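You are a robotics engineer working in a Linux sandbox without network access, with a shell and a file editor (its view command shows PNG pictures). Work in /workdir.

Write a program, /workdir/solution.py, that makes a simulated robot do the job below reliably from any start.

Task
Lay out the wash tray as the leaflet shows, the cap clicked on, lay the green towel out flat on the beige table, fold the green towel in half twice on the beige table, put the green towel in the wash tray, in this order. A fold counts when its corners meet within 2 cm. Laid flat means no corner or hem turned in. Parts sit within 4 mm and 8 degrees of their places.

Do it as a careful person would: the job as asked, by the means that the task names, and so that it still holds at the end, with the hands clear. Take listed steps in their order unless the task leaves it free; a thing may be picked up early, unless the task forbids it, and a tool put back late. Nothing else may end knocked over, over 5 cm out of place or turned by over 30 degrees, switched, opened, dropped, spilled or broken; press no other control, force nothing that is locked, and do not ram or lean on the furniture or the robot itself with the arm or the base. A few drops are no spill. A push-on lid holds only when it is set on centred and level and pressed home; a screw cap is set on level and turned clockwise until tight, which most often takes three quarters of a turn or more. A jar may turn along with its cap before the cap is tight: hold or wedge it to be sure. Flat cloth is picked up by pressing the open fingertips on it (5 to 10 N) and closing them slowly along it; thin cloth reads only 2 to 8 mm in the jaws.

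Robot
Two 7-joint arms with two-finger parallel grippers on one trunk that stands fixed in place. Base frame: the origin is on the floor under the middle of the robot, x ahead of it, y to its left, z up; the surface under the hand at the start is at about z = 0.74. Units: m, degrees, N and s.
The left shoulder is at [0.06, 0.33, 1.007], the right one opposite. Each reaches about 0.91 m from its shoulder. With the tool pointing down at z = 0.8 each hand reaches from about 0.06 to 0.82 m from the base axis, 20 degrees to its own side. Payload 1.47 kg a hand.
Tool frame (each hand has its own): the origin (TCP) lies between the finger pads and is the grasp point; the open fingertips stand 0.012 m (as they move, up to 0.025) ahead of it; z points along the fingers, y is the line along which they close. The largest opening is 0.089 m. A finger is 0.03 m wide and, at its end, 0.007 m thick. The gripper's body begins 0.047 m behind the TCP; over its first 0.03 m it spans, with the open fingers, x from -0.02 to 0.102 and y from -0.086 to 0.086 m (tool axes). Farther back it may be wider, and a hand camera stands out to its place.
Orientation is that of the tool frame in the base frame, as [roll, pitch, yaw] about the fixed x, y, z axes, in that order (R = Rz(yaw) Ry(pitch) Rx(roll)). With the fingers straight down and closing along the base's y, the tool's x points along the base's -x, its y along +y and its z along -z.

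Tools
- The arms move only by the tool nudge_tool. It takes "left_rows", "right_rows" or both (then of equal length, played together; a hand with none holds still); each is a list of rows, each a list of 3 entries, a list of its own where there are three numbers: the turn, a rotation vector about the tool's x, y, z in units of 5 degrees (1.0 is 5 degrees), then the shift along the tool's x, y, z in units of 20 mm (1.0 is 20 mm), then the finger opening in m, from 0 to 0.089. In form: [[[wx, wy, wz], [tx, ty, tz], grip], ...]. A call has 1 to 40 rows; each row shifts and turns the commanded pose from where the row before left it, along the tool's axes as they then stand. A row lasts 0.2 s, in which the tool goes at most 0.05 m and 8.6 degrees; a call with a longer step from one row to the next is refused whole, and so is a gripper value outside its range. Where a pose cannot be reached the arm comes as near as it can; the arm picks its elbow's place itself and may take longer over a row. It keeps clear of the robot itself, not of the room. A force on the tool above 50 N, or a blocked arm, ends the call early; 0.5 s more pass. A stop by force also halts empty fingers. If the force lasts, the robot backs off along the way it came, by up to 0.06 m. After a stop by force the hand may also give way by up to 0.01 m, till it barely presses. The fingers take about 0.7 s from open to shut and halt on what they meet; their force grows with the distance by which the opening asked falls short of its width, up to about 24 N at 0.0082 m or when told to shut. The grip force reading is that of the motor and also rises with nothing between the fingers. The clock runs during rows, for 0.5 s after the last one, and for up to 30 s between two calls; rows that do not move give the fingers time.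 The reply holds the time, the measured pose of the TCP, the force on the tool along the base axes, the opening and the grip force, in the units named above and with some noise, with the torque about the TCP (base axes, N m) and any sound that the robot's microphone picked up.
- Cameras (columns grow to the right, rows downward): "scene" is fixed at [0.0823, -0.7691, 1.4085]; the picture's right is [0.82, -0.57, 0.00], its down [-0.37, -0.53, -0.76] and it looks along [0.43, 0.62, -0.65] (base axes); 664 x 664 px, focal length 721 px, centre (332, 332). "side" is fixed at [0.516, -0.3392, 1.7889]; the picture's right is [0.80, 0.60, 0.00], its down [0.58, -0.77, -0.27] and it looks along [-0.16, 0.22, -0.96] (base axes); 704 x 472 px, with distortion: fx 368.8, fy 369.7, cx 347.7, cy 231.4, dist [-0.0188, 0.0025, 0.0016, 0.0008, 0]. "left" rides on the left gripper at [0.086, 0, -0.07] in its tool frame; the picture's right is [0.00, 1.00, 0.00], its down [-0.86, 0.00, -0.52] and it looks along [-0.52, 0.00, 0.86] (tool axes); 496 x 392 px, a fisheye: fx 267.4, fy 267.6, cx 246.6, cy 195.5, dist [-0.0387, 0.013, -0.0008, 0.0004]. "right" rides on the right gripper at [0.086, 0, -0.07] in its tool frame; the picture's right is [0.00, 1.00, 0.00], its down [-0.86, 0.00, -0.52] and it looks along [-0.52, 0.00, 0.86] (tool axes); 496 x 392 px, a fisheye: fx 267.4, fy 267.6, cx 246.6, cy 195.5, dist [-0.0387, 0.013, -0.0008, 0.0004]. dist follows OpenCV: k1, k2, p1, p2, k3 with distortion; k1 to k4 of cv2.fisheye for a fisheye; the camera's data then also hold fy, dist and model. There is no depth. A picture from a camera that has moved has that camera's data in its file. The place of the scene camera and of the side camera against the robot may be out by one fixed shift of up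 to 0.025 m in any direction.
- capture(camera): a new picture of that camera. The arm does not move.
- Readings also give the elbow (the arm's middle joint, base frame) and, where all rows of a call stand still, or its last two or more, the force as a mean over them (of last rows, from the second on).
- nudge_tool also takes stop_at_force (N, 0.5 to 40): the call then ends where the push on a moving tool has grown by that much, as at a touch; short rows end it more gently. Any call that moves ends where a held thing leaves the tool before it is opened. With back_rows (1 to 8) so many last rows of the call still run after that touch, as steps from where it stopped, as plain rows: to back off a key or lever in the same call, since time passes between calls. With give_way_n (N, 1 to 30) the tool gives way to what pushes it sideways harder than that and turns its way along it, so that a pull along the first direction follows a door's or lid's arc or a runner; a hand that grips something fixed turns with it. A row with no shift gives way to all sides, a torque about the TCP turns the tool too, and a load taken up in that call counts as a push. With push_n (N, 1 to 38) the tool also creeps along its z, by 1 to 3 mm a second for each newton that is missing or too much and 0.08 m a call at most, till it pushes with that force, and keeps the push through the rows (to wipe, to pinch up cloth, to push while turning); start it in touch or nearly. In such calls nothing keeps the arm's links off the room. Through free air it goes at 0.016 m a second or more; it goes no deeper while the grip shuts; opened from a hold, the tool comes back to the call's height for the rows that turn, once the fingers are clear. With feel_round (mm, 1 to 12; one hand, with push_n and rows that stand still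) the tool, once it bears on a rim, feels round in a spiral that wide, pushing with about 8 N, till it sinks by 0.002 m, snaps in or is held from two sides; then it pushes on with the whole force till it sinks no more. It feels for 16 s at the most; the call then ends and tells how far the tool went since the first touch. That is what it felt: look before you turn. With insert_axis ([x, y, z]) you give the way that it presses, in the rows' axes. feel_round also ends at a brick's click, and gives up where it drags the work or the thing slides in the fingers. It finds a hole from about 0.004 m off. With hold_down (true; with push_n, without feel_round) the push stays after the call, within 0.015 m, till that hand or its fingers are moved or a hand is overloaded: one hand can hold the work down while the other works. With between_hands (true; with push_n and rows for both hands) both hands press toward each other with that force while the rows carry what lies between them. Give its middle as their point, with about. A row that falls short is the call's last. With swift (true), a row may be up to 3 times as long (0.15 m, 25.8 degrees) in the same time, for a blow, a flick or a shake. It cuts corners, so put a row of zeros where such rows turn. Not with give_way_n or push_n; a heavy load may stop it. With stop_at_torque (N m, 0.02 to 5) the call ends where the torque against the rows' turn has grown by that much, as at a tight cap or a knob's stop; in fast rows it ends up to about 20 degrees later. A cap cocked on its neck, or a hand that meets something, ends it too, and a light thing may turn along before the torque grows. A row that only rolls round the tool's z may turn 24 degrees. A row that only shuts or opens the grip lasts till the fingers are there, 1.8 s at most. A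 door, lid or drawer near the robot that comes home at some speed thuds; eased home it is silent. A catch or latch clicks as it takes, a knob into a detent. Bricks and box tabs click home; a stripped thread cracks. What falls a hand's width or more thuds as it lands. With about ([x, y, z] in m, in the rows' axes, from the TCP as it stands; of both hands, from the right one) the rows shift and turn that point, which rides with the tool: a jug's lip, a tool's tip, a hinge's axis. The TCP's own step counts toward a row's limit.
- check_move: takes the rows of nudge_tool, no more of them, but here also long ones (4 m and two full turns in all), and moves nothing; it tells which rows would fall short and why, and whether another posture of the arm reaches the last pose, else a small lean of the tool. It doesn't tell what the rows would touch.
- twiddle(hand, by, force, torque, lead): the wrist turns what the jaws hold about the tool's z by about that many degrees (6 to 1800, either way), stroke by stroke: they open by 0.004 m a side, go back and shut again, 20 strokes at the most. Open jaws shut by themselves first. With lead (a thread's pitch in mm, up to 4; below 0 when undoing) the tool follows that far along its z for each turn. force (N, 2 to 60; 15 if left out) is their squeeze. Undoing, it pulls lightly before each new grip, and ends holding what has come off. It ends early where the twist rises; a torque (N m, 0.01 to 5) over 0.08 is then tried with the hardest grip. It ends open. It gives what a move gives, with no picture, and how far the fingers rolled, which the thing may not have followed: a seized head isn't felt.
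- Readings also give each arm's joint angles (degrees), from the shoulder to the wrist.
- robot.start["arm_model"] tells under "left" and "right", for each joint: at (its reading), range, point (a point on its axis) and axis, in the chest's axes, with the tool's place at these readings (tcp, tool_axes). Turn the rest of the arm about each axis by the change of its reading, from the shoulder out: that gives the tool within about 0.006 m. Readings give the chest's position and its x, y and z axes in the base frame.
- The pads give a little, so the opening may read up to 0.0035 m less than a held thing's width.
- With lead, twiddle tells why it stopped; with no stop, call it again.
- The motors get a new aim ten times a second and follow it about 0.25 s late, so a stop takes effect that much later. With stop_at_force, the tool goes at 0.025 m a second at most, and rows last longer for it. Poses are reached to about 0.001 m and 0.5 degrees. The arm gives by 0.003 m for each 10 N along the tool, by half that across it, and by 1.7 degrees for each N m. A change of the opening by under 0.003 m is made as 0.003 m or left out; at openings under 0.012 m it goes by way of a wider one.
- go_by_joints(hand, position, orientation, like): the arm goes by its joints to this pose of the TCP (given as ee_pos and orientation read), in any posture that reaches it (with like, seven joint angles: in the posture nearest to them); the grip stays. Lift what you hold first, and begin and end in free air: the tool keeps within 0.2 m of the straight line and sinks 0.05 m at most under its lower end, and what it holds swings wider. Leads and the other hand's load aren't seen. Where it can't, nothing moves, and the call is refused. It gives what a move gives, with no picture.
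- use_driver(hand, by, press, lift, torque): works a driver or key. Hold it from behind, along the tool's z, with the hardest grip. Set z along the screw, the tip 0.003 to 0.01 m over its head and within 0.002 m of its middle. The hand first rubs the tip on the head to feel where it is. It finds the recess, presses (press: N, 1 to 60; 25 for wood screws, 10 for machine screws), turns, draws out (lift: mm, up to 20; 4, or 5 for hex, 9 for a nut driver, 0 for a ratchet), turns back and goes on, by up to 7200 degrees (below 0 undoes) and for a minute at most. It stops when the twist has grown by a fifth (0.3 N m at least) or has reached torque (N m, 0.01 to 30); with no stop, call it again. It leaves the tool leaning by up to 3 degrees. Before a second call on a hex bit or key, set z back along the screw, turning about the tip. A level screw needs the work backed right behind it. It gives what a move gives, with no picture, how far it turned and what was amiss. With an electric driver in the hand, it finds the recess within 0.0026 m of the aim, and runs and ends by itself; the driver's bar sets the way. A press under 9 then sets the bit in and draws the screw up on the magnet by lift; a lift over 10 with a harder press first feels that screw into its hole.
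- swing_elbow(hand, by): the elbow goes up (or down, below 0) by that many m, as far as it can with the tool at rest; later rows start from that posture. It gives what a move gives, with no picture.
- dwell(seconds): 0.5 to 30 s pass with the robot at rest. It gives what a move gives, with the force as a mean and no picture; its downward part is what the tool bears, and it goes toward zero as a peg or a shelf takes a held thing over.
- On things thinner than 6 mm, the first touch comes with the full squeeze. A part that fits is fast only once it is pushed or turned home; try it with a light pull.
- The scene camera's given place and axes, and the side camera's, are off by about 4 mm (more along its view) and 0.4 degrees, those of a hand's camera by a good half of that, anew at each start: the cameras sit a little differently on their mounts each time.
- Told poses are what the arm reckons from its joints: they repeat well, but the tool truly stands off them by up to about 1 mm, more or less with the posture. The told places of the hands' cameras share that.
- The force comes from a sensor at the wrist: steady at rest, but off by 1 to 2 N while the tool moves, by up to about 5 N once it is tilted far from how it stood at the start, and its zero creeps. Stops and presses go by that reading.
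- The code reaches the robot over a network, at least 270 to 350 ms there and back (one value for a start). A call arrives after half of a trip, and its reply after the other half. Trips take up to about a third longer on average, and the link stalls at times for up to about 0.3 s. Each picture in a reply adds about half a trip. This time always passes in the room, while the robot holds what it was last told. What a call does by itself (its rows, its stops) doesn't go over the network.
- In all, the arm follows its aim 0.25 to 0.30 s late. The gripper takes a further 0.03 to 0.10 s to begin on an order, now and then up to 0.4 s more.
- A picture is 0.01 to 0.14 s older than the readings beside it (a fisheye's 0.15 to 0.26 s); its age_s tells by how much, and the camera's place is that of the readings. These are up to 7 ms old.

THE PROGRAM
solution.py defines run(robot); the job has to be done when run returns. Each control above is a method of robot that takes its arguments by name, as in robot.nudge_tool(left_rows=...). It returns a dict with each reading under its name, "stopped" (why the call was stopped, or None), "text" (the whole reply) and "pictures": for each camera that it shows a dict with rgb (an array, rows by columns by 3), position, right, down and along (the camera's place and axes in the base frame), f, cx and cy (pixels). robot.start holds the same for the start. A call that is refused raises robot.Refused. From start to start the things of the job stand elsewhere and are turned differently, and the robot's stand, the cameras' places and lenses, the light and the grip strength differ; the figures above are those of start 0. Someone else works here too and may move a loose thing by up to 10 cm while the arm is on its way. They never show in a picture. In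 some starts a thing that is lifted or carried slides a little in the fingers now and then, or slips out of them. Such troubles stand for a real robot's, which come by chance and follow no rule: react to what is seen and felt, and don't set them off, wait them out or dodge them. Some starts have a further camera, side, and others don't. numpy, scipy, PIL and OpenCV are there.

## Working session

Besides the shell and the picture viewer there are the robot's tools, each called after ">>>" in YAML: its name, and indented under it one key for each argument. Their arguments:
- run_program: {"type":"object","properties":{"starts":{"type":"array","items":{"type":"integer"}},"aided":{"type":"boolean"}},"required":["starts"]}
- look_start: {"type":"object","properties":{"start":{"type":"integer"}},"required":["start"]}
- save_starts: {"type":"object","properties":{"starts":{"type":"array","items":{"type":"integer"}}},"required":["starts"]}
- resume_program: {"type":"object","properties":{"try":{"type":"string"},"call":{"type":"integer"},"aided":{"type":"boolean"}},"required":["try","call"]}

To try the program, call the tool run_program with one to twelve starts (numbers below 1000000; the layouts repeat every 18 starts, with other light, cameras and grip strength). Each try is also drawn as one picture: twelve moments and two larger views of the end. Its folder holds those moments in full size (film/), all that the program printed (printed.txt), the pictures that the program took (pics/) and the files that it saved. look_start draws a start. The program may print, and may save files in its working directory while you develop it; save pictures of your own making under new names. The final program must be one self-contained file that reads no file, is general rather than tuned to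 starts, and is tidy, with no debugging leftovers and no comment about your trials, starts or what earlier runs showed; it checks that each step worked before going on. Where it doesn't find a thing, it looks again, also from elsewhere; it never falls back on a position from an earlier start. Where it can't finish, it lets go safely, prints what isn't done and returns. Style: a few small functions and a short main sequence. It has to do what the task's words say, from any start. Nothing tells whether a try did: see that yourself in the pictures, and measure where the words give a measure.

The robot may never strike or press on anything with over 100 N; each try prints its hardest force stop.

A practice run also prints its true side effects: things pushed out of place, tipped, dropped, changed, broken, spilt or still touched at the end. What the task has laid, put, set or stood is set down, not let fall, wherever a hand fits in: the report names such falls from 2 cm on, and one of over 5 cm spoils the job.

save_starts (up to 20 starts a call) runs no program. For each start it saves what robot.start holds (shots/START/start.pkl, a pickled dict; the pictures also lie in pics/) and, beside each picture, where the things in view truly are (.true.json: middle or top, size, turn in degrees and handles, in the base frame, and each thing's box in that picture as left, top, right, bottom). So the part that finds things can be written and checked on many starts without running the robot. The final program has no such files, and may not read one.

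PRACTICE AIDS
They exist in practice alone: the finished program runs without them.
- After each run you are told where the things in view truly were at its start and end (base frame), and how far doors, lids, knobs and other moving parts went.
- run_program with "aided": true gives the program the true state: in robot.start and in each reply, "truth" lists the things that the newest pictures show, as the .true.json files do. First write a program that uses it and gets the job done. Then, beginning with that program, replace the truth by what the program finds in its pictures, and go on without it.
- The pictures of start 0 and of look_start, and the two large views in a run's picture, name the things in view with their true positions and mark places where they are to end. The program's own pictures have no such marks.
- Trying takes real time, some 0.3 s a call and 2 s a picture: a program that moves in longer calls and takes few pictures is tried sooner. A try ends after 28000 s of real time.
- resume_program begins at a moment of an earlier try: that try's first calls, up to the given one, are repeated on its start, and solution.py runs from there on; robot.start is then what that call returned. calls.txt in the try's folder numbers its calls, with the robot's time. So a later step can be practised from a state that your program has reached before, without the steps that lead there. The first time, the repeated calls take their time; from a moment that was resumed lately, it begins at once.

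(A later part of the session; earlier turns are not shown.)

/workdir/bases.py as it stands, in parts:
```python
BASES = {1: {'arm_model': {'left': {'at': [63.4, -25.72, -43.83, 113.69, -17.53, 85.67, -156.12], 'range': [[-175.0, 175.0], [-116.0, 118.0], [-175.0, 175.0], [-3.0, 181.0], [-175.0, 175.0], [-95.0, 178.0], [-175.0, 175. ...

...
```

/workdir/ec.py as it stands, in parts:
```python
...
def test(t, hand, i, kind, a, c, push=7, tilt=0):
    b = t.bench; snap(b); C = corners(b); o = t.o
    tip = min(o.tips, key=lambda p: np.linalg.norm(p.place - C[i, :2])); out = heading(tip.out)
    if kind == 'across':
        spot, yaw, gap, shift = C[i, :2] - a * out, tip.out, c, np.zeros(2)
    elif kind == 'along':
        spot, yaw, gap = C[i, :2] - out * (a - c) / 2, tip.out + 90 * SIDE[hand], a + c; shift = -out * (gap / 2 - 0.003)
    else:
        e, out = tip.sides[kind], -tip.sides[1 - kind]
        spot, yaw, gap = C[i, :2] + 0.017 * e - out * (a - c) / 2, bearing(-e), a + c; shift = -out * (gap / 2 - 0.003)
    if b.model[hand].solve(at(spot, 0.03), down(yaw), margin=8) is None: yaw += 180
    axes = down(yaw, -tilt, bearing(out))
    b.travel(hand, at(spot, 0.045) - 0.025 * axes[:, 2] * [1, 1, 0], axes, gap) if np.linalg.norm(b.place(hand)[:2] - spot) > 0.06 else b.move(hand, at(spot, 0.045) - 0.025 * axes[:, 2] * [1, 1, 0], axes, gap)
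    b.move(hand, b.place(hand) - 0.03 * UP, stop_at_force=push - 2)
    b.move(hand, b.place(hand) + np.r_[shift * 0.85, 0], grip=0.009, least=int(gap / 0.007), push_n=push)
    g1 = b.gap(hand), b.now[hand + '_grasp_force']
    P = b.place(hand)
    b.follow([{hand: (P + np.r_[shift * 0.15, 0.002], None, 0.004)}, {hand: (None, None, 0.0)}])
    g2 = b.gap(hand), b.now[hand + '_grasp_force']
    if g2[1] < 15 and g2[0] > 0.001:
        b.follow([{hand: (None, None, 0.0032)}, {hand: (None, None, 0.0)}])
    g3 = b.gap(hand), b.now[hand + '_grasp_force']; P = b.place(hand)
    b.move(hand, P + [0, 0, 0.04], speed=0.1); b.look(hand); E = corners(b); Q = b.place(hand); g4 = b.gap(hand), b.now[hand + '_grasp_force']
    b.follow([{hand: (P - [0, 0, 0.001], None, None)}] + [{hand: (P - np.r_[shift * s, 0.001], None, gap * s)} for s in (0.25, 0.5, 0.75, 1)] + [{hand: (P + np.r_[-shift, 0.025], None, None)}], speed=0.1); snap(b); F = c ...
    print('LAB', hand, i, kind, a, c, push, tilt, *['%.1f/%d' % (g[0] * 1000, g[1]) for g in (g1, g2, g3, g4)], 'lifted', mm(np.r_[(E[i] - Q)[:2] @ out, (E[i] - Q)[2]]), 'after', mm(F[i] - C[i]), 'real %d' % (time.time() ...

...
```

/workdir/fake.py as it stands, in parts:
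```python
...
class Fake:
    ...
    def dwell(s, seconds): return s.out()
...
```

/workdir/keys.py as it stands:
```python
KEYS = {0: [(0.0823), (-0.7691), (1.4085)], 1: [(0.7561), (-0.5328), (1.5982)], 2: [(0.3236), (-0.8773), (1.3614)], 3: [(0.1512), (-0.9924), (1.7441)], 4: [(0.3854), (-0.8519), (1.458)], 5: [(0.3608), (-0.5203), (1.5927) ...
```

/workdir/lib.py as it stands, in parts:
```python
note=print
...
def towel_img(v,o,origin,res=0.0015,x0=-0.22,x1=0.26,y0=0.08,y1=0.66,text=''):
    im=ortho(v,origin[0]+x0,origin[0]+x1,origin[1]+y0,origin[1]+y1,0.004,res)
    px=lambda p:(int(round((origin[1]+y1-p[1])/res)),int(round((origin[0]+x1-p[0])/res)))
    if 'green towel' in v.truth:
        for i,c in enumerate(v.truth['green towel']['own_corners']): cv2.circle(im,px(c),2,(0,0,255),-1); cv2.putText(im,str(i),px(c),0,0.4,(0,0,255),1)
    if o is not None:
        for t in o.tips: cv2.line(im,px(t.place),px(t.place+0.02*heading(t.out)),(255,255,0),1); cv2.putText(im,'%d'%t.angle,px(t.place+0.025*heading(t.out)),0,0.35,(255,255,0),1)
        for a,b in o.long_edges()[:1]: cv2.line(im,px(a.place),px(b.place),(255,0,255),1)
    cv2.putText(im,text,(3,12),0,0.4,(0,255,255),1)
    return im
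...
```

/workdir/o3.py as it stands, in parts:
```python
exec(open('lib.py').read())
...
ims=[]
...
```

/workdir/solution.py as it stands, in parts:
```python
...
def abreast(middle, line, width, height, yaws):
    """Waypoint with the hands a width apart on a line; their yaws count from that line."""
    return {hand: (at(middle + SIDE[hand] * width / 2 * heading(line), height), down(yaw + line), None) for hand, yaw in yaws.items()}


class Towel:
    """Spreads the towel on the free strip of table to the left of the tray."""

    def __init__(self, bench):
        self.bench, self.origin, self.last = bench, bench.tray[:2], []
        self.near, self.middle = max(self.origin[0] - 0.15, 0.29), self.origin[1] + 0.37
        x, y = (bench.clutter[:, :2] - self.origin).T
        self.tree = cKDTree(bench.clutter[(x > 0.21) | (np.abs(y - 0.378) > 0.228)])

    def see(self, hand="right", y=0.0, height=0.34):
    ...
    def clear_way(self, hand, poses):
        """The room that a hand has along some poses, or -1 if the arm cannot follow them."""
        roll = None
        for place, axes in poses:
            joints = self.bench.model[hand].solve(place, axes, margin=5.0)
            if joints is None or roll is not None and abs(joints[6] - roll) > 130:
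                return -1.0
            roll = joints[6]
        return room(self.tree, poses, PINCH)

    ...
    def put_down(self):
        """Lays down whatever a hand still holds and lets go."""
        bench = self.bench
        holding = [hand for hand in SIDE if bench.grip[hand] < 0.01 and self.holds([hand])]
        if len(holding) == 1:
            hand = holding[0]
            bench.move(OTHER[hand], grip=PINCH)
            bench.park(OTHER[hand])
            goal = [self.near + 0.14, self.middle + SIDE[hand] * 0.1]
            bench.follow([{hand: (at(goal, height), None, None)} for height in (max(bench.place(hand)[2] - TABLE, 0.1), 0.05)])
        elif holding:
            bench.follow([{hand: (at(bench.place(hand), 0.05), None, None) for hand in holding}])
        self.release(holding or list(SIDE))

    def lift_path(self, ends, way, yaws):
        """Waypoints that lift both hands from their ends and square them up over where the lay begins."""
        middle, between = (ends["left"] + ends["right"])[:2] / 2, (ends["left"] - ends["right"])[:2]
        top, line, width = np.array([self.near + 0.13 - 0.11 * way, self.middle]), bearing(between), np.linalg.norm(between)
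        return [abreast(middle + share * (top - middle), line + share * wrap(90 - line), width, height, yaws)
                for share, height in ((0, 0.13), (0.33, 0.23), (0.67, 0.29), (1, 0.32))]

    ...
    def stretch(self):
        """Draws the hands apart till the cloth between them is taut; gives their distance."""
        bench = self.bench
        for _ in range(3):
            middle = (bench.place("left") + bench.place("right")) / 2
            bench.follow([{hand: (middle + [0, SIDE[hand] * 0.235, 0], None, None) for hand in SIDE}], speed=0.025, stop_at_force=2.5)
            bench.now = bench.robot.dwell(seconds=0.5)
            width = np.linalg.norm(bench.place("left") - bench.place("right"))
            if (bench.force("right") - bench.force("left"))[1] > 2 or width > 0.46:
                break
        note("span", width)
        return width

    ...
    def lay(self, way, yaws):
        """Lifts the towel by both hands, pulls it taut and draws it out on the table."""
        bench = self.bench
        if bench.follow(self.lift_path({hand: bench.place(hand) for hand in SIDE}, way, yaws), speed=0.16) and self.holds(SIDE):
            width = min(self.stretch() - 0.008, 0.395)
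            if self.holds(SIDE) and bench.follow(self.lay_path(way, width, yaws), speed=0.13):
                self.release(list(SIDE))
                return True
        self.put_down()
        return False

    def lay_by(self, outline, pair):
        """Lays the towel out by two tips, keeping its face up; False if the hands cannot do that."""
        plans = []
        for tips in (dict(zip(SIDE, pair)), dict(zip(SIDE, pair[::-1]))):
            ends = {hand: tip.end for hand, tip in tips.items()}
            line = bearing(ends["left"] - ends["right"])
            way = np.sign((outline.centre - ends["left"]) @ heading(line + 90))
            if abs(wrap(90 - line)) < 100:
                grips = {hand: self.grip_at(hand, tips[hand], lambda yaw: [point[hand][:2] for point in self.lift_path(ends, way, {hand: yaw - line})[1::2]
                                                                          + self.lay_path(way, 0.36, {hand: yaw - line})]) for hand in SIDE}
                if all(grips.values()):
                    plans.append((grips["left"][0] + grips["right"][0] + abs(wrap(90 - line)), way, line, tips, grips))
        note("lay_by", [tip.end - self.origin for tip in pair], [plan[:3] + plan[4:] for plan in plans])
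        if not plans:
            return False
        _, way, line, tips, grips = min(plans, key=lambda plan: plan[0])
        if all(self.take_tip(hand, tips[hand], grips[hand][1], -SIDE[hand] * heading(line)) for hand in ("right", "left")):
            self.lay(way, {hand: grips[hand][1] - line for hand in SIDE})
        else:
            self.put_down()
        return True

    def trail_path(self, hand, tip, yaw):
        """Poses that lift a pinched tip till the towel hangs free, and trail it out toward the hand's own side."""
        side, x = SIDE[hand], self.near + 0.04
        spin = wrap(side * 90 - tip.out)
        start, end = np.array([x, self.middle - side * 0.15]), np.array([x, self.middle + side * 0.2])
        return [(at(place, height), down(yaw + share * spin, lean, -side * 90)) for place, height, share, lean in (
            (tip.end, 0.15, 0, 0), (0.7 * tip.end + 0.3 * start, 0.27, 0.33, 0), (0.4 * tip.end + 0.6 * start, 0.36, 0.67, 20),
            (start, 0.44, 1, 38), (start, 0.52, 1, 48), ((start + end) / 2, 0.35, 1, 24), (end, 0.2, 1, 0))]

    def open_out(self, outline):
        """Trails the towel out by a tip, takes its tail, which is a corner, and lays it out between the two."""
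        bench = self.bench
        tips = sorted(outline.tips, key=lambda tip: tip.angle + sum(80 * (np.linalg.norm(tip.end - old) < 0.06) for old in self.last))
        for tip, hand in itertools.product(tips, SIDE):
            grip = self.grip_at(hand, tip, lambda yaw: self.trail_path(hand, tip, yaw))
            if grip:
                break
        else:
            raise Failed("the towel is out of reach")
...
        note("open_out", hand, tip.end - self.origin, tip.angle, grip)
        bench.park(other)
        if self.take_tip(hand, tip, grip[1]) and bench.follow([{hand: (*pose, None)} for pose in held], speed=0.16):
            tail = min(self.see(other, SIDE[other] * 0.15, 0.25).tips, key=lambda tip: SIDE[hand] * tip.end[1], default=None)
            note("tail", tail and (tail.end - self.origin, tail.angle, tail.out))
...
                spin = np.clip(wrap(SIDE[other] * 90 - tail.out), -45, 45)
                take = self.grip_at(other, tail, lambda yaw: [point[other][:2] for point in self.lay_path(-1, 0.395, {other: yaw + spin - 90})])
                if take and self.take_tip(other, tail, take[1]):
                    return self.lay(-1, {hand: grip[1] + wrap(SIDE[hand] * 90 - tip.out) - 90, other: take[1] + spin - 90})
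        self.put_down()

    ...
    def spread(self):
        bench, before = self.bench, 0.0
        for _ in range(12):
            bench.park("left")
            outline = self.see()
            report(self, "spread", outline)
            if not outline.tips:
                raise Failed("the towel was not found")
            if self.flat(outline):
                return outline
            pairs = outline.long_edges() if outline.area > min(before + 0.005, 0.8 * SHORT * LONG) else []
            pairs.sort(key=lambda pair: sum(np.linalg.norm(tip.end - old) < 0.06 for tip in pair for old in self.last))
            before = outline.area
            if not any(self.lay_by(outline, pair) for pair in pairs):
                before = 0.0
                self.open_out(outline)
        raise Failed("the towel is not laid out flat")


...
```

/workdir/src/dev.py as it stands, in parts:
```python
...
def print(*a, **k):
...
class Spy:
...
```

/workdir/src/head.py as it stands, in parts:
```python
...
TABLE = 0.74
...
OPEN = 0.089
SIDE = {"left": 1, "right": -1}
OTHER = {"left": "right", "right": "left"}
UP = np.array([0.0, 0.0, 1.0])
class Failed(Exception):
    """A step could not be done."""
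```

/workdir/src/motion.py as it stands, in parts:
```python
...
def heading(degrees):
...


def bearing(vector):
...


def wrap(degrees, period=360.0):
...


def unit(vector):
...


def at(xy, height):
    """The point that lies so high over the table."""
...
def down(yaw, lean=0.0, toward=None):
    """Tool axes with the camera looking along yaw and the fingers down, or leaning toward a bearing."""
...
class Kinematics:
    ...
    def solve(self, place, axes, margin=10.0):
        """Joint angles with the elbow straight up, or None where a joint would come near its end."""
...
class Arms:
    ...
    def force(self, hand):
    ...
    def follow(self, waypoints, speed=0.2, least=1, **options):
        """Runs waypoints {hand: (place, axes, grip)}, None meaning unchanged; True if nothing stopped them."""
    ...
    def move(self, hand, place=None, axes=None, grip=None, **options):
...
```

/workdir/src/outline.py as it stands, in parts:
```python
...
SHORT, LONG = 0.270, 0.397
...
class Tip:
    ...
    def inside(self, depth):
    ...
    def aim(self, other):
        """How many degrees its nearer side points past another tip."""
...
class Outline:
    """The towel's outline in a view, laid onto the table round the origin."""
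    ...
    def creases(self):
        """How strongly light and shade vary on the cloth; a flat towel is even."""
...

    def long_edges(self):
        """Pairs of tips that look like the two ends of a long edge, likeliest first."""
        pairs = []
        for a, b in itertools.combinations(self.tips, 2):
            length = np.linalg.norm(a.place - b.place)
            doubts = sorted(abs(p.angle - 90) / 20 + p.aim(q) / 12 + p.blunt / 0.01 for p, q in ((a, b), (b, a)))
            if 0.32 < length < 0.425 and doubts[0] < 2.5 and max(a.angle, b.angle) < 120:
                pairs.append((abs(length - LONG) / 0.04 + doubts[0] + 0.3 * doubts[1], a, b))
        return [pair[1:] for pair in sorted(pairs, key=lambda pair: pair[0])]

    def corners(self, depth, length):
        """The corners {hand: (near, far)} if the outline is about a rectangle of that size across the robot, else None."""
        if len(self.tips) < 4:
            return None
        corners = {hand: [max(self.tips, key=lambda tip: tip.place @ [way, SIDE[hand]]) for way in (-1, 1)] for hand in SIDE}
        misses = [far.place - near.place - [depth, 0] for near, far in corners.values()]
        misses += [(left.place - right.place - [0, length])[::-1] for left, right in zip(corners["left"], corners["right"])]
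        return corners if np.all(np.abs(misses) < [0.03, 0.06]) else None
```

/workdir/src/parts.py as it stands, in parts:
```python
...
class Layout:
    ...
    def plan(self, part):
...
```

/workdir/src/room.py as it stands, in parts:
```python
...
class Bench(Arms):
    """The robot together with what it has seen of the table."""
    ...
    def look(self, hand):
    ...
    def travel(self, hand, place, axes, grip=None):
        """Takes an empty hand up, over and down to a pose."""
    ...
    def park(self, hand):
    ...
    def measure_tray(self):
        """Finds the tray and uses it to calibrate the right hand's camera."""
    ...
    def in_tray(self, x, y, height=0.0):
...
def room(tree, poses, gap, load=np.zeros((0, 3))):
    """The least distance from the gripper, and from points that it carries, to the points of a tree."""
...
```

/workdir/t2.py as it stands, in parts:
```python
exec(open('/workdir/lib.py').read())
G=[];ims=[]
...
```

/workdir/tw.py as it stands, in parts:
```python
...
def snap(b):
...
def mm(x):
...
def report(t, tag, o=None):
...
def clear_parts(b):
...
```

View /workdir/v/a.png

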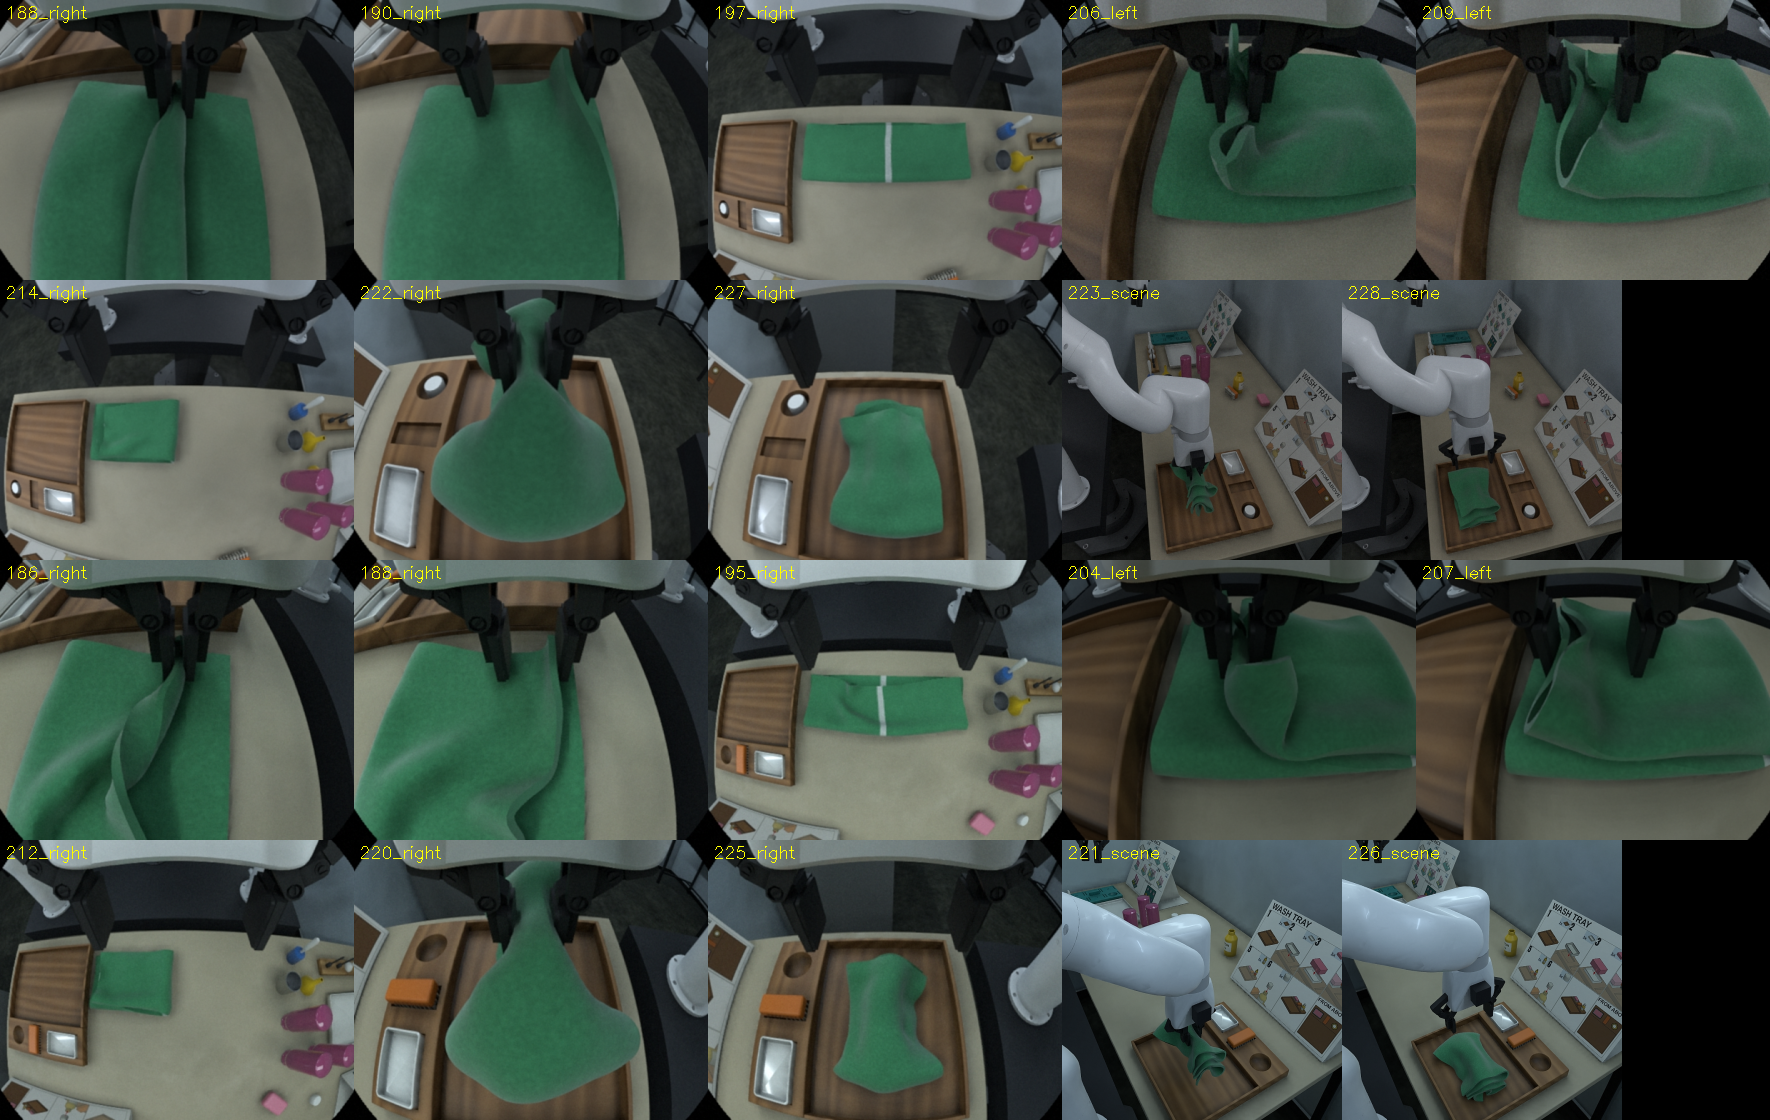

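View /workdir/v/b.png

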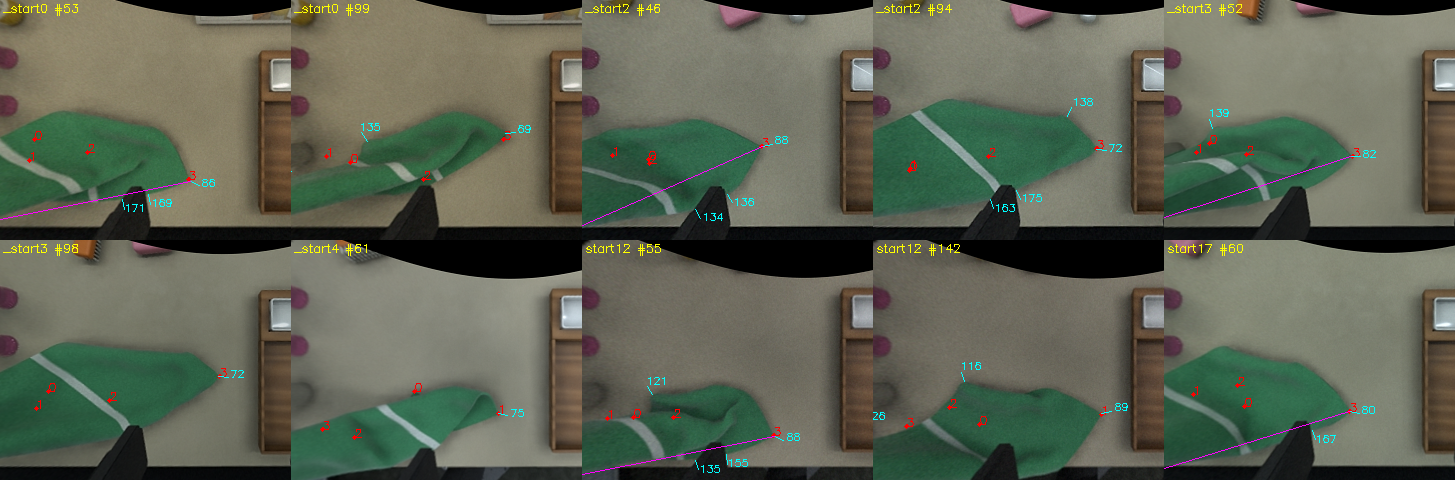

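```bash
cd /workdir; cp src/towel.py src/towel_old.py; cat > src/towel.py <<'EOF'
# ---------------------------------------------------------------- handling the towel

PLY = 0.0065


def across(tip, first, keep=np.zeros(2)):
    """Ways to pinch across a tip: a cost, the yaw and ever wider pinches. The finger toward keep stays put."""
    for skew, flip in itertools.product((0, 35, -35), (0, 180)):
        yaw = tip.out + skew + flip
        shift = 0.012 * heading(yaw + 90) * np.sign(heading(yaw + 90) @ keep)
        sizes = ((0.02, 0.04), (0.029, 0.052), (0.038, 0.068))[first:]
        yield abs(skew), yaw, [(tip.inside(depth), down(yaw), gap, shift) for depth, gap in sizes]


def along(hand, edge, out, layers):
    """Ways to pinch along a hem: the outer finger, held lower, sweeps all layers against the inner one."""
    margin, gaps = (0.005 if layers > 1 else 0.0), np.array([0.04, 0.054]) + 0.006 * layers + TUNE.get("gap%d" % layers, 0)
    for yaw in sorted(bearing(out) + np.array([90, -90]), key=lambda yaw: -heading(yaw) @ [-1, SIDE[hand]]):
        axes = down(yaw, -TUNE.get("tilt%d" % layers, 3 * layers), bearing(out))
        yield 0, yaw, [(edge + out * (margin - gap / 2) - 0.025 * axes[:2, 2], axes, gap, out * (0.003 - gap / 2)) for gap in gaps]


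def abreast(middle, line, width, height, yaws):
    """Waypoint with the hands a width apart on a line; their yaws count from that line."""
    return {hand: (at(middle + SIDE[hand] * width / 2 * heading(line), height), down(yaw + line), None) for hand, yaw in yaws.items()}


def poses_of(hand, waypoints):
    return [point[hand][:2] for point in waypoints]


class Towel:
    """Spreads the towel on the free strip of table to the left of the tray."""

    def __init__(self, bench):
        self.bench, self.origin, self.pinched, self.last = bench, bench.tray[:2], {}, []
        self.near, self.middle = max(self.origin[0] - 0.15, 0.29), self.origin[1] + 0.38
        x, y = (bench.clutter[:, :2] - self.origin).T
        self.tree = cKDTree(bench.clutter[(x > 0.21) | (np.abs(y - 0.378) > 0.228)])

    def see(self, hand="right", y=0.0, height=0.34):
        bench = self.bench
        bench.travel(hand, at([self.near + 0.09, self.middle + y], height), down(180, 17, 0), OPEN)
        return Outline(bench.look(hand), self.origin)

    def clear_way(self, hand, poses, gap):
        """The room that a hand has along some poses, or -1 if the arm cannot follow them."""
        roll = None
        for place, axes in poses:
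            joints = self.bench.model[hand].solve(place, axes, margin=5.0)
            if joints is None or roll is not None and abs(joints[6] - roll) > 130:
                return -1.0
            roll = joints[6]
        return room(self.tree, poses, gap)

    def choose(self, hand, ways, path):
        """The cheapest of some ways to pinch after which the hand can follow path(yaw), or None."""
        best = None
        for cost, yaw, pinches in ways:
            if best and best[0] <= cost:
                break
            spot, axes, gap, _ = pinches[0]
            free = self.clear_way(hand, [(at(spot, 0.03), axes)] + path(yaw), gap)
            cost += 8000 * max(0.012 - free, 0)
            if free > 0 and (best is None or cost < best[0]):
                best = cost, yaw, pinches
        return best

    def holds(self, hands):
        return all(self.bench.gap(hand) > 0.0015 and self.bench.grip[hand] < 0.001 for hand in hands)

    def pinch(self, hand, pinches):
        """Presses the open fingertips on the cloth and closes them along it, till they hold it."""
        bench = self.bench
        for spot, axes, gap, shift in pinches:
            if not bench.travel(hand, at(spot, 0.06), axes, gap):
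                break
            bench.move(hand, at(spot, 0.015), stop_at_force=5)
            bench.move(hand, bench.place(hand) + np.r_[0.85 * shift, 0], grip=0.009, least=int(gap / 0.007), push_n=7)
            bench.follow([{hand: (bench.place(hand) + np.r_[0.15 * shift, 0.002], None, 0.004)}, {hand: (None, None, 0.0)}])
            self.pinched[hand] = gap, np.r_[shift, 0] @ axes[:, 1]
            note("pinch", hand, gap, bench.gap(hand), bench.now[hand + "_grasp_force"], bench.place(hand)[2] - TABLE)
            if self.holds([hand]):
                return True
        return False

    def release(self, hands):
        """Opens the hands the way they closed, which draws the pleats out again, and lifts them."""
        bench = self.bench
        ends = {hand: bench.place(hand) - self.pinched[hand][1] * bench.axes(hand)[:, 1] * [1, 1, 0] for hand in hands}
        self.last = [end[:2] for end in ends.values()]
        bench.follow([{hand: (end, None, self.pinched[hand][0]) for hand, end in ends.items()}], least=6)
        bench.follow([{hand: (at(end, height), None, None) for hand, end in ends.items()} for height in (0.09, 0.27)], speed=0.22)

    def put_down(self):
        """Lays down whatever a hand still holds and lets go."""
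        bench = self.bench
        holding = [hand for hand in SIDE if self.holds([hand])]
        for hand in set(SIDE) - set(holding):
            bench.move(hand, grip=0.04)
            bench.park(hand)
        if len(holding) == 1:
            hand = holding[0]
            height = bench.place(hand)[2] - TABLE
            goal = [self.near + 0.14, self.middle + SIDE[hand] * 0.1] if height > 0.06 else bench.place(hand)
            bench.follow([{hand: (at(goal, level), None, None)} for level in (height, min(height, 0.05))])
        elif holding:
            bench.follow([{hand: (at(bench.place(hand), 0.05), None, None) for hand in holding}])
        if holding:
            self.release(holding)

    def lift_path(self, ends, way, yaws):
        """Waypoints that lift both hands from their ends and square them up over where the lay begins."""
        middle, between = (ends["left"] + ends["right"])[:2] / 2, (ends["left"] - ends["right"])[:2]
        top, line, width = np.array([self.near + 0.135 - 0.11 * way, self.middle]), bearing(between), np.linalg.norm(between)
        return [abreast(middle + share * (top - middle), line + share * wrap(90 - line), width, height, yaws)
                for share, height in ((0, 0.13), (0.33, 0.23), (0.67, 0.29), (1, 0.32))]

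    def lay_path(self, way, width, hang, yaws):
        """Waypoints that draw the towel out on the table as it hangs so far down, away from the robot if way is 1."""
        return [abreast(np.array([self.near + 0.135 + way * (run - 0.17), self.middle]), 90, width, height, yaws)
                for run, height in ((0, hang + 0.05), (0.06, hang + 0.005), (0.17, hang - 0.10), (hang - 0.005, 0.068), (hang + 0.02, 0.04), (hang + 0.04, 0.03))]

    def stretch(self):
        """Draws the hands apart till the cloth between them is taut; gives their distance."""
        bench = self.bench
        for _ in range(3):
            middle = (bench.place("left") + bench.place("right")) / 2
            bench.follow([{hand: (middle + [0, SIDE[hand] * 0.23, 0], None, None) for hand in SIDE}], speed=0.025, stop_at_force=2.5)
            bench.now = bench.robot.dwell(seconds=0.5)
            width = np.linalg.norm(bench.place("left") - bench.place("right"))
            if (bench.force("right") - bench.force("left"))[1] > 2 or width > 0.45:
                break
        note("span", width)
        return width

    def shake(self, width):
        bench = self.bench
        middle = (bench.place("left") + bench.place("right")) / 2
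        bench.follow([{hand: (middle + [x, SIDE[hand] * width / 2, 0], None, None) for hand in SIDE}
                      for x in (0, 0.045, 0.045, -0.045, -0.045, 0.045, 0.045, -0.045, -0.045, 0, 0, 0, 0, 0)], speed=0.5, swift=True)
        note("span shaken")

    def lay(self, way, hang, yaws):
        """Lifts the towel by both hands, pulls it taut and draws it out on the table."""
        bench = self.bench
        if bench.follow(self.lift_path({hand: bench.place(hand) for hand in SIDE}, way, yaws), speed=0.16) and self.holds(SIDE):
            width = min(self.stretch() - 0.005, 0.395)
            if TUNE.get("shake") and hang > 0.21 and self.holds(SIDE):
                self.shake(width - 0.005)
            path = self.lay_path(way, width, hang, yaws)
            if self.holds(SIDE) and bench.follow(path[:1]) and bench.follow(path[1:], speed=TUNE.get("lay", 0.2)):
                return self.release(list(SIDE))
        self.put_down()

    def edge_ways(self, hand, tip, other, out):
        """Ways to take a tip at the end of an edge: along the hem if it is a square corner, else across it."""
        inward = unit(other.place - tip.place)
        if not (60 < tip.angle < 115 and tip.aim(other) < 25 and tip.blunt < 0.012):
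            return across(tip, int(tip.angle > 60), inward)
        hem, side = sorted(tip.sides, key=lambda side: -side @ inward)
        return along(hand, tip.place + hem * (0.02 + 0.035 * max(side @ inward, 0)), out, 1)

    def lay_by(self, outline, pair):
        """Lays the towel out by two tips, keeping its face up; False if the hands cannot do that."""
        plans = []
        for tips in (dict(zip(SIDE, pair)), dict(zip(SIDE, pair[::-1]))):
            ends = {hand: tip.end for hand, tip in tips.items()}
            line = bearing(ends["left"] - ends["right"])
            way = np.sign((outline.centre - ends["left"]) @ heading(line + 90))
            if abs(wrap(90 - line)) < 100:
                grips = {hand: self.choose(hand, self.edge_ways(hand, tips[hand], tips[OTHER[hand]], way * heading(line - 90)),
                                           lambda yaw: poses_of(hand, self.lift_path(ends, way, {hand: yaw - line})[1::2]
                                                                + self.lay_path(way, 0.36, 0.23, {hand: yaw - line}))) for hand in SIDE}
                if all(grips.values()):
                    plans.append((grips["left"][0] + grips["right"][0] + abs(wrap(90 - line)), way, line, grips))
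        note("lay_by", [tip.end - self.origin for tip in pair], [plan[:3] for plan in plans])
        if not plans:
            return False
        _, way, line, grips = min(plans, key=lambda plan: plan[0])
        if all(self.pinch(hand, grips[hand][2]) for hand in ("right", "left")):
            self.lay(way, 0.23, {hand: grips[hand][1] - line for hand in SIDE})
        else:
            self.put_down()
        return True

    def trail_path(self, hand, tip, yaw):
        """Poses that lift a pinched tip till the towel hangs free, and trail it out toward the hand's own side."""
        side, x = SIDE[hand], self.near + 0.04
        spin = wrap(side * 90 - tip.out)
        start, end = np.array([x, self.middle - side * 0.15]), np.array([x, self.middle + side * 0.19])
        return [(at(place, height), down(yaw + share * spin, lean, -side * 90)) for place, height, share, lean in (
            (tip.end, 0.15, 0, 0), (0.7 * tip.end + 0.3 * start, 0.27, 0.33, 0), (0.4 * tip.end + 0.6 * start, 0.36, 0.67, 20),
            (start, 0.44, 1, 38), (start, 0.52, 1, 48), ((start + end) / 2, 0.35, 1, 24), (end, 0.2, 1, 0))]

    def open_out(self, outline):
        """Trails the towel out by a tip, takes its tail, which is a corner, and lays it out between the two."""
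        bench = self.bench
        for tip, hand in itertools.product(sorted(outline.tips, key=lambda tip: tip.angle + 80 * self.was_held(tip)), SIDE):
            grip = self.choose(hand, across(tip, int(tip.angle > 80)), lambda yaw: self.trail_path(hand, tip, yaw))
            if grip:
                break
        else:
            raise Failed("the towel is out of reach")
        other, held = OTHER[hand], self.trail_path(hand, tip, grip[1])
        note("open_out", hand, tip.end - self.origin, tip.angle, grip[:2])
        bench.park(other)
        if self.pinch(hand, grip[2]) and bench.follow([{hand: (*pose, None)} for pose in held], speed=0.16):
            trail = self.see(other, SIDE[other] * 0.15, 0.25)
            tail = min(trail.tips, key=lambda tip: SIDE[hand] * tip.end[1], default=None)
            note("tail", tail and (tail.end - self.origin, tail.angle, tail.out, trail.stripe_slant()))
            if tail and np.linalg.norm(tail.end - held[-1][0][:2]) > 0.25:
                spin, way = np.clip(wrap(SIDE[other] * 90 - tail.out), -45, 45), SIDE[hand] * trail.stripe_slant()
                take = self.choose(other, across(tail, int(tail.angle > 60)),
                                   lambda yaw: poses_of(other, self.lay_path(way, 0.395, 0.2, {other: yaw + spin - 90})))
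                if take and self.pinch(other, take[2]):
                    return self.lay(way, 0.2, {hand: grip[1] + wrap(SIDE[hand] * 90 - tip.out) - 90, other: take[1] + spin - 90})
        self.put_down()

    def was_held(self, tip):
        return any(np.linalg.norm(tip.end - old) < 0.07 for old in self.last)

    def flat(self, outline):
        corners = outline.corners(SHORT, LONG)
        return bool(corners) and outline.area > 0.96 * SHORT * LONG and outline.creases().max() < 0.1 \
            and all(tip.blunt < 0.009 and 62 < tip.angle < 108 for pair in corners.values() for tip in pair)

    def spread(self):
        bench, best, stalls = self.bench, 0.0, 0
        for _ in range(20):
            bench.park("left")
            outline = self.see()
            report(self, "spread", outline)
            if not outline.tips:
                raise Failed("the towel was not found")
            if self.flat(outline):
                return outline
            stalls, best = (stalls + 1) * (outline.area < best + 0.003), max(best, outline.area)
            pairs = outline.long_edges() if stalls < 2 + 2 * (outline.area > 0.85 * SHORT * LONG) else []
            pairs.sort(key=lambda pair: pair[0] + (2 if stalls else -1) * all(map(self.was_held, pair[1:])))
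            if not any(self.lay_by(outline, pair[1:]) for pair in pairs):
                best = 0.0
                self.open_out(outline)
        raise Failed("the towel is not laid out flat")

    def fold_path(self, start, end, layers, yaw):
        """Poses that carry a hem up over the crease and down onto the other half."""
        return [(at(start + share * (end - start), 0.025 + 2 * PLY * layers * share + rise * np.linalg.norm(end - start) / 2), down(yaw))
                for share, rise in TUNE.get("arc", ((0.03, 0.25), (0.17, 0.55), (0.35, 0.78), (0.5, 0.85), (0.65, 0.68), (0.8, 0.38), (0.92, 0.12), (1, 0)))]

    def fold(self, jobs, layers):
        """Takes each hand's point of a hem over to its point of the opposite hem."""
        bench, out = self.bench, unit(sum(edge - target for edge, target in jobs.values()))
        grips = {hand: self.choose(hand, along(hand, edge, out, layers), lambda yaw: self.fold_path(edge - 0.045 * out, target + 0.03 * out, layers, yaw))
                 for hand, (edge, target) in jobs.items()}
        note("fold", {hand: grip and grip[:2] for hand, grip in grips.items()})
        if not all(grips.values()) or not all(self.pinch(hand, grips[hand][2]) for hand in jobs):
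            return self.put_down()
        starts = {hand: (bench.place(hand) + 0.025 * bench.axes(hand)[:, 2])[:2] for hand in jobs}
        ends = {hand: target + out * ((edge - starts[hand]) @ out - TUNE.get("over%d" % layers, 0.007 * layers)) for hand, (edge, target) in jobs.items()}
        paths = {hand: self.fold_path(starts[hand], ends[hand], layers, grips[hand][1]) for hand in jobs}
        tell(self, "PINCHED")
        for k0, k1 in ((0, 2), (2, 4), (4, 6), (6, 8)):
            bench.follow([{hand: (*paths[hand][k], None) for hand in jobs} for k in range(k0, k1)], speed=0.1)
            tell(self, "ARC")
        bench.look(list(jobs)[0])
        height = 0.025 + 2 * PLY * layers
        for shift, rise, gap in ((0.012, 0, 0.055), (0.02, 0, 0.055), (0.035, 0, 0.025), (0.035, 0.05, 0.025)):
            bench.follow([{hand: (at(ends[hand] - shift * out, height + rise), None, gap) for hand in jobs}], least=3)
            tell(self, "OPEN")

    def stow(self, ends):
        """Takes the folded towel by its open end and draws it out in the tray's bay."""
        bench, out = self.bench, unit(ends["right"] - ends["left"])
        spin = wrap(bench.tray[3] - 90 - bearing(out))

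        def path(yaw):
            return [(at(ends["right"] - 0.06 * out, 0.12), down(yaw)), (at(ends["right"] - 0.08 * out, 0.23), down(yaw))] + [
                (bench.in_tray(-0.044, y, height), down(yaw + spin)) for y, height in ((0.12, 0.23), (0.1, 0.19), (0.04, 0.13), (-0.01, 0.07), (-0.04, 0.04))]

        grip = self.choose("right", along("right", ends["right"], out, 4), path)
        note("stow", grip and grip[:2])
        if grip and self.pinch("right", grip[2]):
            tell(self, "PINCHED")
            poses = path(grip[1])
            bench.follow([{"right": (*pose, None)} for pose in poses[:3]], speed=0.12)
            tell(self, "HANGS"); snap(bench)
            bench.follow([{"right": (*pose, None)} for pose in poses[3:]], speed=0.1)
            tell(self, "LANDED"); bench.look("right")
            bench.move("right", bench.place("right") + TUNE.get("lift", 0.0) * UP)
            self.release(["right"])


EOF
python3 - <<'EOF'
s=open('/workdir/src/outline.py').read()
a=s.index('    def long_edges'); b=s.index('    def corners')
s=s[:a]+'''    def stripe_slant(self):
        """1 if the stripe runs from near right to far left, -1 if the other way."""
        points = self.grid[(self.stripe & self.mask) > 0]
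        return -1 if len(points) > 30 and np.cov(points.T)[0, 1] < 0 else 1

    def long_edges(self):
        """Pairs of tips that look like the ends of a long edge lying on top, where the stripe ends midway, each with its doubt."""
        pairs, stripe = [], self.grid[(self.stripe & self.mask) > 0]
        for a, b in itertools.combinations(self.tips, 2):
            length = np.linalg.norm(a.place - b.place)
            doubts = sorted(abs(p.angle - 90) / 20 + p.aim(q) / 12 + p.blunt / 0.01 for p, q in ((a, b), (b, a)))
            aside = np.linalg.norm(stripe - (a.place + b.place) / 2, axis=1).min() if len(stripe) > 30 else 0.0
            if 0.32 < length < 0.425 and doubts[0] < 3.5 and max(a.angle, b.angle) < 120 and aside < 0.045:
                pairs.append((abs(length - LONG) / 0.04 + doubts[0] + 0.3 * doubts[1] + aside / 0.02, a, b))
        return sorted(pairs, key=lambda pair: pair[0])

'''+s[b:]
open('/workdir/src/outline.py','w').write(s)
s=open('/workdir/lib.py').read().replace("for a,b in o.long_edges()[:1]:","for _,a,b in o.long_edges()[:1]:")
open('/workdir/lib.py','w').write(s)
EOF
cat >> tw.py <<'EOF'

TUNE = {}
def tell(t, tag):
    b = t.bench
    if 'green towel' in b.robot.truth: print('  ', tag, mm(corners(b) - at(t.origin, 0)), 'top', mm(b.robot.truth['green towel']['top_z'] - TABLE), {h[0]: mm(b.place(h) - at(t.origin, 0)) for h in SIDE if b.place(h)[2] < 1.05})
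EOF
cat > eb.py <<'EOF'

LOW = ((0.03, 0.25), (0.17, 0.45), (0.35, 0.55), (0.5, 0.55), (0.65, 0.45), (0.8, 0.3), (0.92, 0.12), (1, 0))
HIGHER = ((0.03, 0.3), (0.17, 0.68), (0.35, 0.9), (0.5, 0.97), (0.65, 0.8), (0.8, 0.5), (0.92, 0.22), (1, 0))
VARIANTS = {0: dict(shake=1, arc=LOW), 2: dict(tilt4=8, lay=0.13), 3: dict(shake=1, tilt4=15, gap4=-0.01, arc=HIGHER), 4: dict(lift=0.012, arc=LOW),
            12: dict(gap4=0.008, lift=0.006, arc=HIGHER), 17: dict(shake=1, lay=0.13, lift=0.012, gap4=-0.01)}
def run(robot):
    import traceback
    try:
        key = min(KEYS, key=lambda k: np.linalg.norm(np.array(KEYS[k]) - robot.start['pictures']['scene']['position']))
        TUNE.update(VARIANTS[key]); print(key, VARIANTS[key])
        b = Bench(Spy(robot)); b.measure_tray(); print('tray', b.tray, b.mount['right'] * 1000)
        clear_parts(b); t = Towel(b)
        flat = t.flat
        def enough(o):
            if time.time() - _T0 > 1550 and b.robot.truth['green towel']['lies_open'] < 0.9: raise Failed('time')
            print('FLAT', flat(o))
            return flat(o) or time.time() - _T0 > 1300 and b.robot.truth['green towel']['lies_open'] >= 0.92
        t.flat = enough
        o = t.spread()
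        K = o.corners(SHORT, LONG); near, far = ({h: K[h][k].place for h in SIDE} for k in (0, 1))
        ey = unit(far['left'] + near['left'] - far['right'] - near['right'])
        t.fold({h: (far[h] - SIDE[h] * 0.02 * ey, near[h] - SIDE[h] * 0.02 * ey) for h in ('right', 'left')}, 1)
        b.park('left'); o = t.see(); report(t, 'fold1', o)
        K = o.corners(SHORT / 2, LONG); ends = {h: 0.55 * K[h][0].place + 0.45 * K[h][1].place for h in SIDE}
        b.park('right')
        t.fold({'left': (ends['left'], ends['right'])}, 2)
        b.park('left'); o = t.see(); report(t, 'fold2', o)
        K = o.corners(SHORT / 2, LONG / 2); ends = {h: 0.6 * K[h][0].place + 0.4 * K[h][1].place for h in SIDE}
        t.stow(ends); b.look('right'); snap(b); report(t, 'stowed')
    except Exception:
        print(traceback.format_exc())
EOF
./build.sh src/{head,motion,cam,shapes,room,outline,towel,dev}.py keys.py tw.py eb.py
python3 o3.py 7 0.0023 016_start0 016_start2 016_start3 016_start4:0:5 016_start12 016_start17:0:5
timeout 500 python3 fake.py 016_start4 '016_start4:<9' 016_start4:{50,61,79,99,119,139,160,160,175,175,175}; grep -v '^  #\|TRUE\|ARC\|OPEN' /tmp/fk/log.txt | sed 's/np.float64//g; s/array//g; s/  */ /g; s/\(\.[0-9][0-9][0-9]\)[0-9]*/\1/g' | cut -c1-160 | tail -52
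```

```text
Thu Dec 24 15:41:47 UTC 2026
4 {'lift': 0.012, 'arc': ((0.03, 0.25), (0.17, 0.45), (0.35, 0.55), (0.5, 0.55), (0.65, 0.45), (0.8, 0.3), (0.92, 0.12), (1, 0))}
tray [ 0.495 -0.439 0. 0.010] [-0.205 -0.504 1.744 -1.402 -2.887 -4.947]
RESULT spread real 2 [[-48, 393], [-113, 306], [-68, 476], [68, 357]] z [3, 11, 3, 9] d01,12,23,30,02,13 [108, 176, 180, 121, 85, 188] 63 0.27
 SEEN area 0.29 crease 0.48 [([-112, 307], 71, 1), ([0, 355], 170, 132), ([67, 358], 50, 18), ([60, 460], 119, 2), ([-158, 467], 92, 1)]
FLAT False
open_out left [0.067 0.358] 50.274 (0, (122.158))
pinch left 0.04 0.005 0.0 0.029
tail (([-0.086, 0.248]), (76.248), (-106.669), 1)
pinch right 0.052 0.005 0.1 0.029
span 0.460
RESULT spread real 2 [[62, 286], [-167, 138], [-12, 457], [-182, 595]] z [5, 3, 3, 3] d01,12,23,30,02,13 [272, 354, 218, 393, 186, 457] 26 0.62
 SEEN area 0.66 crease 0.14 [([-202, 195], 129, 4), ([-163, 140], 105, 5), ([65, 286], 89, 3), ([-12, 457], 126, 14), ([-184, 595], 73, 8), ([-213, 557], 138, 3
FLAT False
lay_by [([0.061, 0.287]), ([-0.184, 0.595])] [((102.438), (1.0), (128.643))]
pinch right 0.046 0.005 0.1 0.029
pinch left 0.046 0.005 0.0 0.029
span 0.459
RESULT spread real 2 [[126, 176], [-64, 191], [-103, 578], [148, 548]] z [16, 3, 5, 3] d01,12,23,30,02,13 [191, 388, 252, 372, 462, 415] 28 0.85
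 SEEN area 0.88 crease 0.13 [([-98, 175], 91, 4), ([131, 168], 62, 3), ([150, 550], 82, 3), ([-105, 578], 95, 5)]
FLAT False
lay_by [([-0.095, 0.178]), ([-0.100, 0.579])] [((0.626), (-1.0), (90.626))]
pinch right 0.046 0.005 0.1 0.029
pinch left 0.046 0.005 0.0 0.029
span 0.459
RESULT spread real 2 [[54, 148], [-135, 183], [-180, 552], [88, 542]] z [6, 3, 3, 3] d01,12,23,30,02,13 [192, 371, 268, 395, 466, 422] 22 0.86
 SEEN area 0.90 crease 0.10 [([-171, 172], 80, 4), ([55, 146], 91, 1), ([90, 543], 92, 3), ([-178, 553], 69, 11)]
FLAT False
lay_by [([0.054, 0.146]), ([0.086, 0.541])] [((68.498), (1.0), (85.296))]
pinch right 0.046 0.005 0.1 0.029
pinch left 0.046 0.005 0.0 0.029
span 0.459
RESULT spread real 2 [[133, 186], [-138, 177], [-135, 572], [128, 567]] z [4, 3, 3, 3] d01,12,23,30,02,13 [271, 395, 263, 381, 469, 472] 9 0.96
 SEEN area 1.00 crease 0.05 [([-137, 173], 93, 3), ([135, 181], 88, 5), ([133, 570], 72, 5), ([-138, 576], 88, 4)]
FLAT True
fold {'right': (0, (-89.649)), 'left': (0, (90.350))}
pinch right 0.046 0.005 0.1 0.029
pinch left 0.046 0.005 0.0 0.029
 PINCHED [[133, 186, 4], [-138, 177, 3], [-135, 572, 3], [128, 567, 3]] top 9 {'l': [91, 550, 29], 'r': [93, 201, 29]}
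RESULT fold1 real 3 [[-147, 177], [-144, 178], [-143, 567], [-148, 567]] z [9, 3, 3, 16] d01,12,23,30,02,13 [6, 389, 13, 390, 390, 389] 19 0.51
 SEEN area 0.54 crease 0.09 [([-149, 172], 89, 3), ([-7, 169], 85, 4), ([-9, 580], 84, 5), ([-153, 574], 84, 2)]
fold {'left': (0, (180.472))}
pinch left 0.052 0.005 0.0 0.029
 PINCHED [[-147, 177, 9], [-144, 178, 3], [-143, 567, 3], [-148, 567, 16]] top 19 {'l': [-88, 536, 29]}
RESULT fold2 real 3 [[-146, 167], [-143, 168], [-131, 198], [-143, 174]] z [8, 3, 28, 16] d01,12,23,30,02,13 [5, 40, 29, 11, 39, 14] 41 0.27
 SEEN area 0.29 crease 0.16 [([-147, 163], 94, 2), ([-6, 160], 89, 3), ([-5, 362], 96, 5), ([-154, 372], 79, 8)]
stow None
RESULT stowed real 3 [[-146, 167], [-143, 168], [-131, 198], [-143, 174]] z [8, 3, 28, 16] d01,12,23,30,02,13 [5, 40, 29, 11, 39, 14] 41 0.27
```

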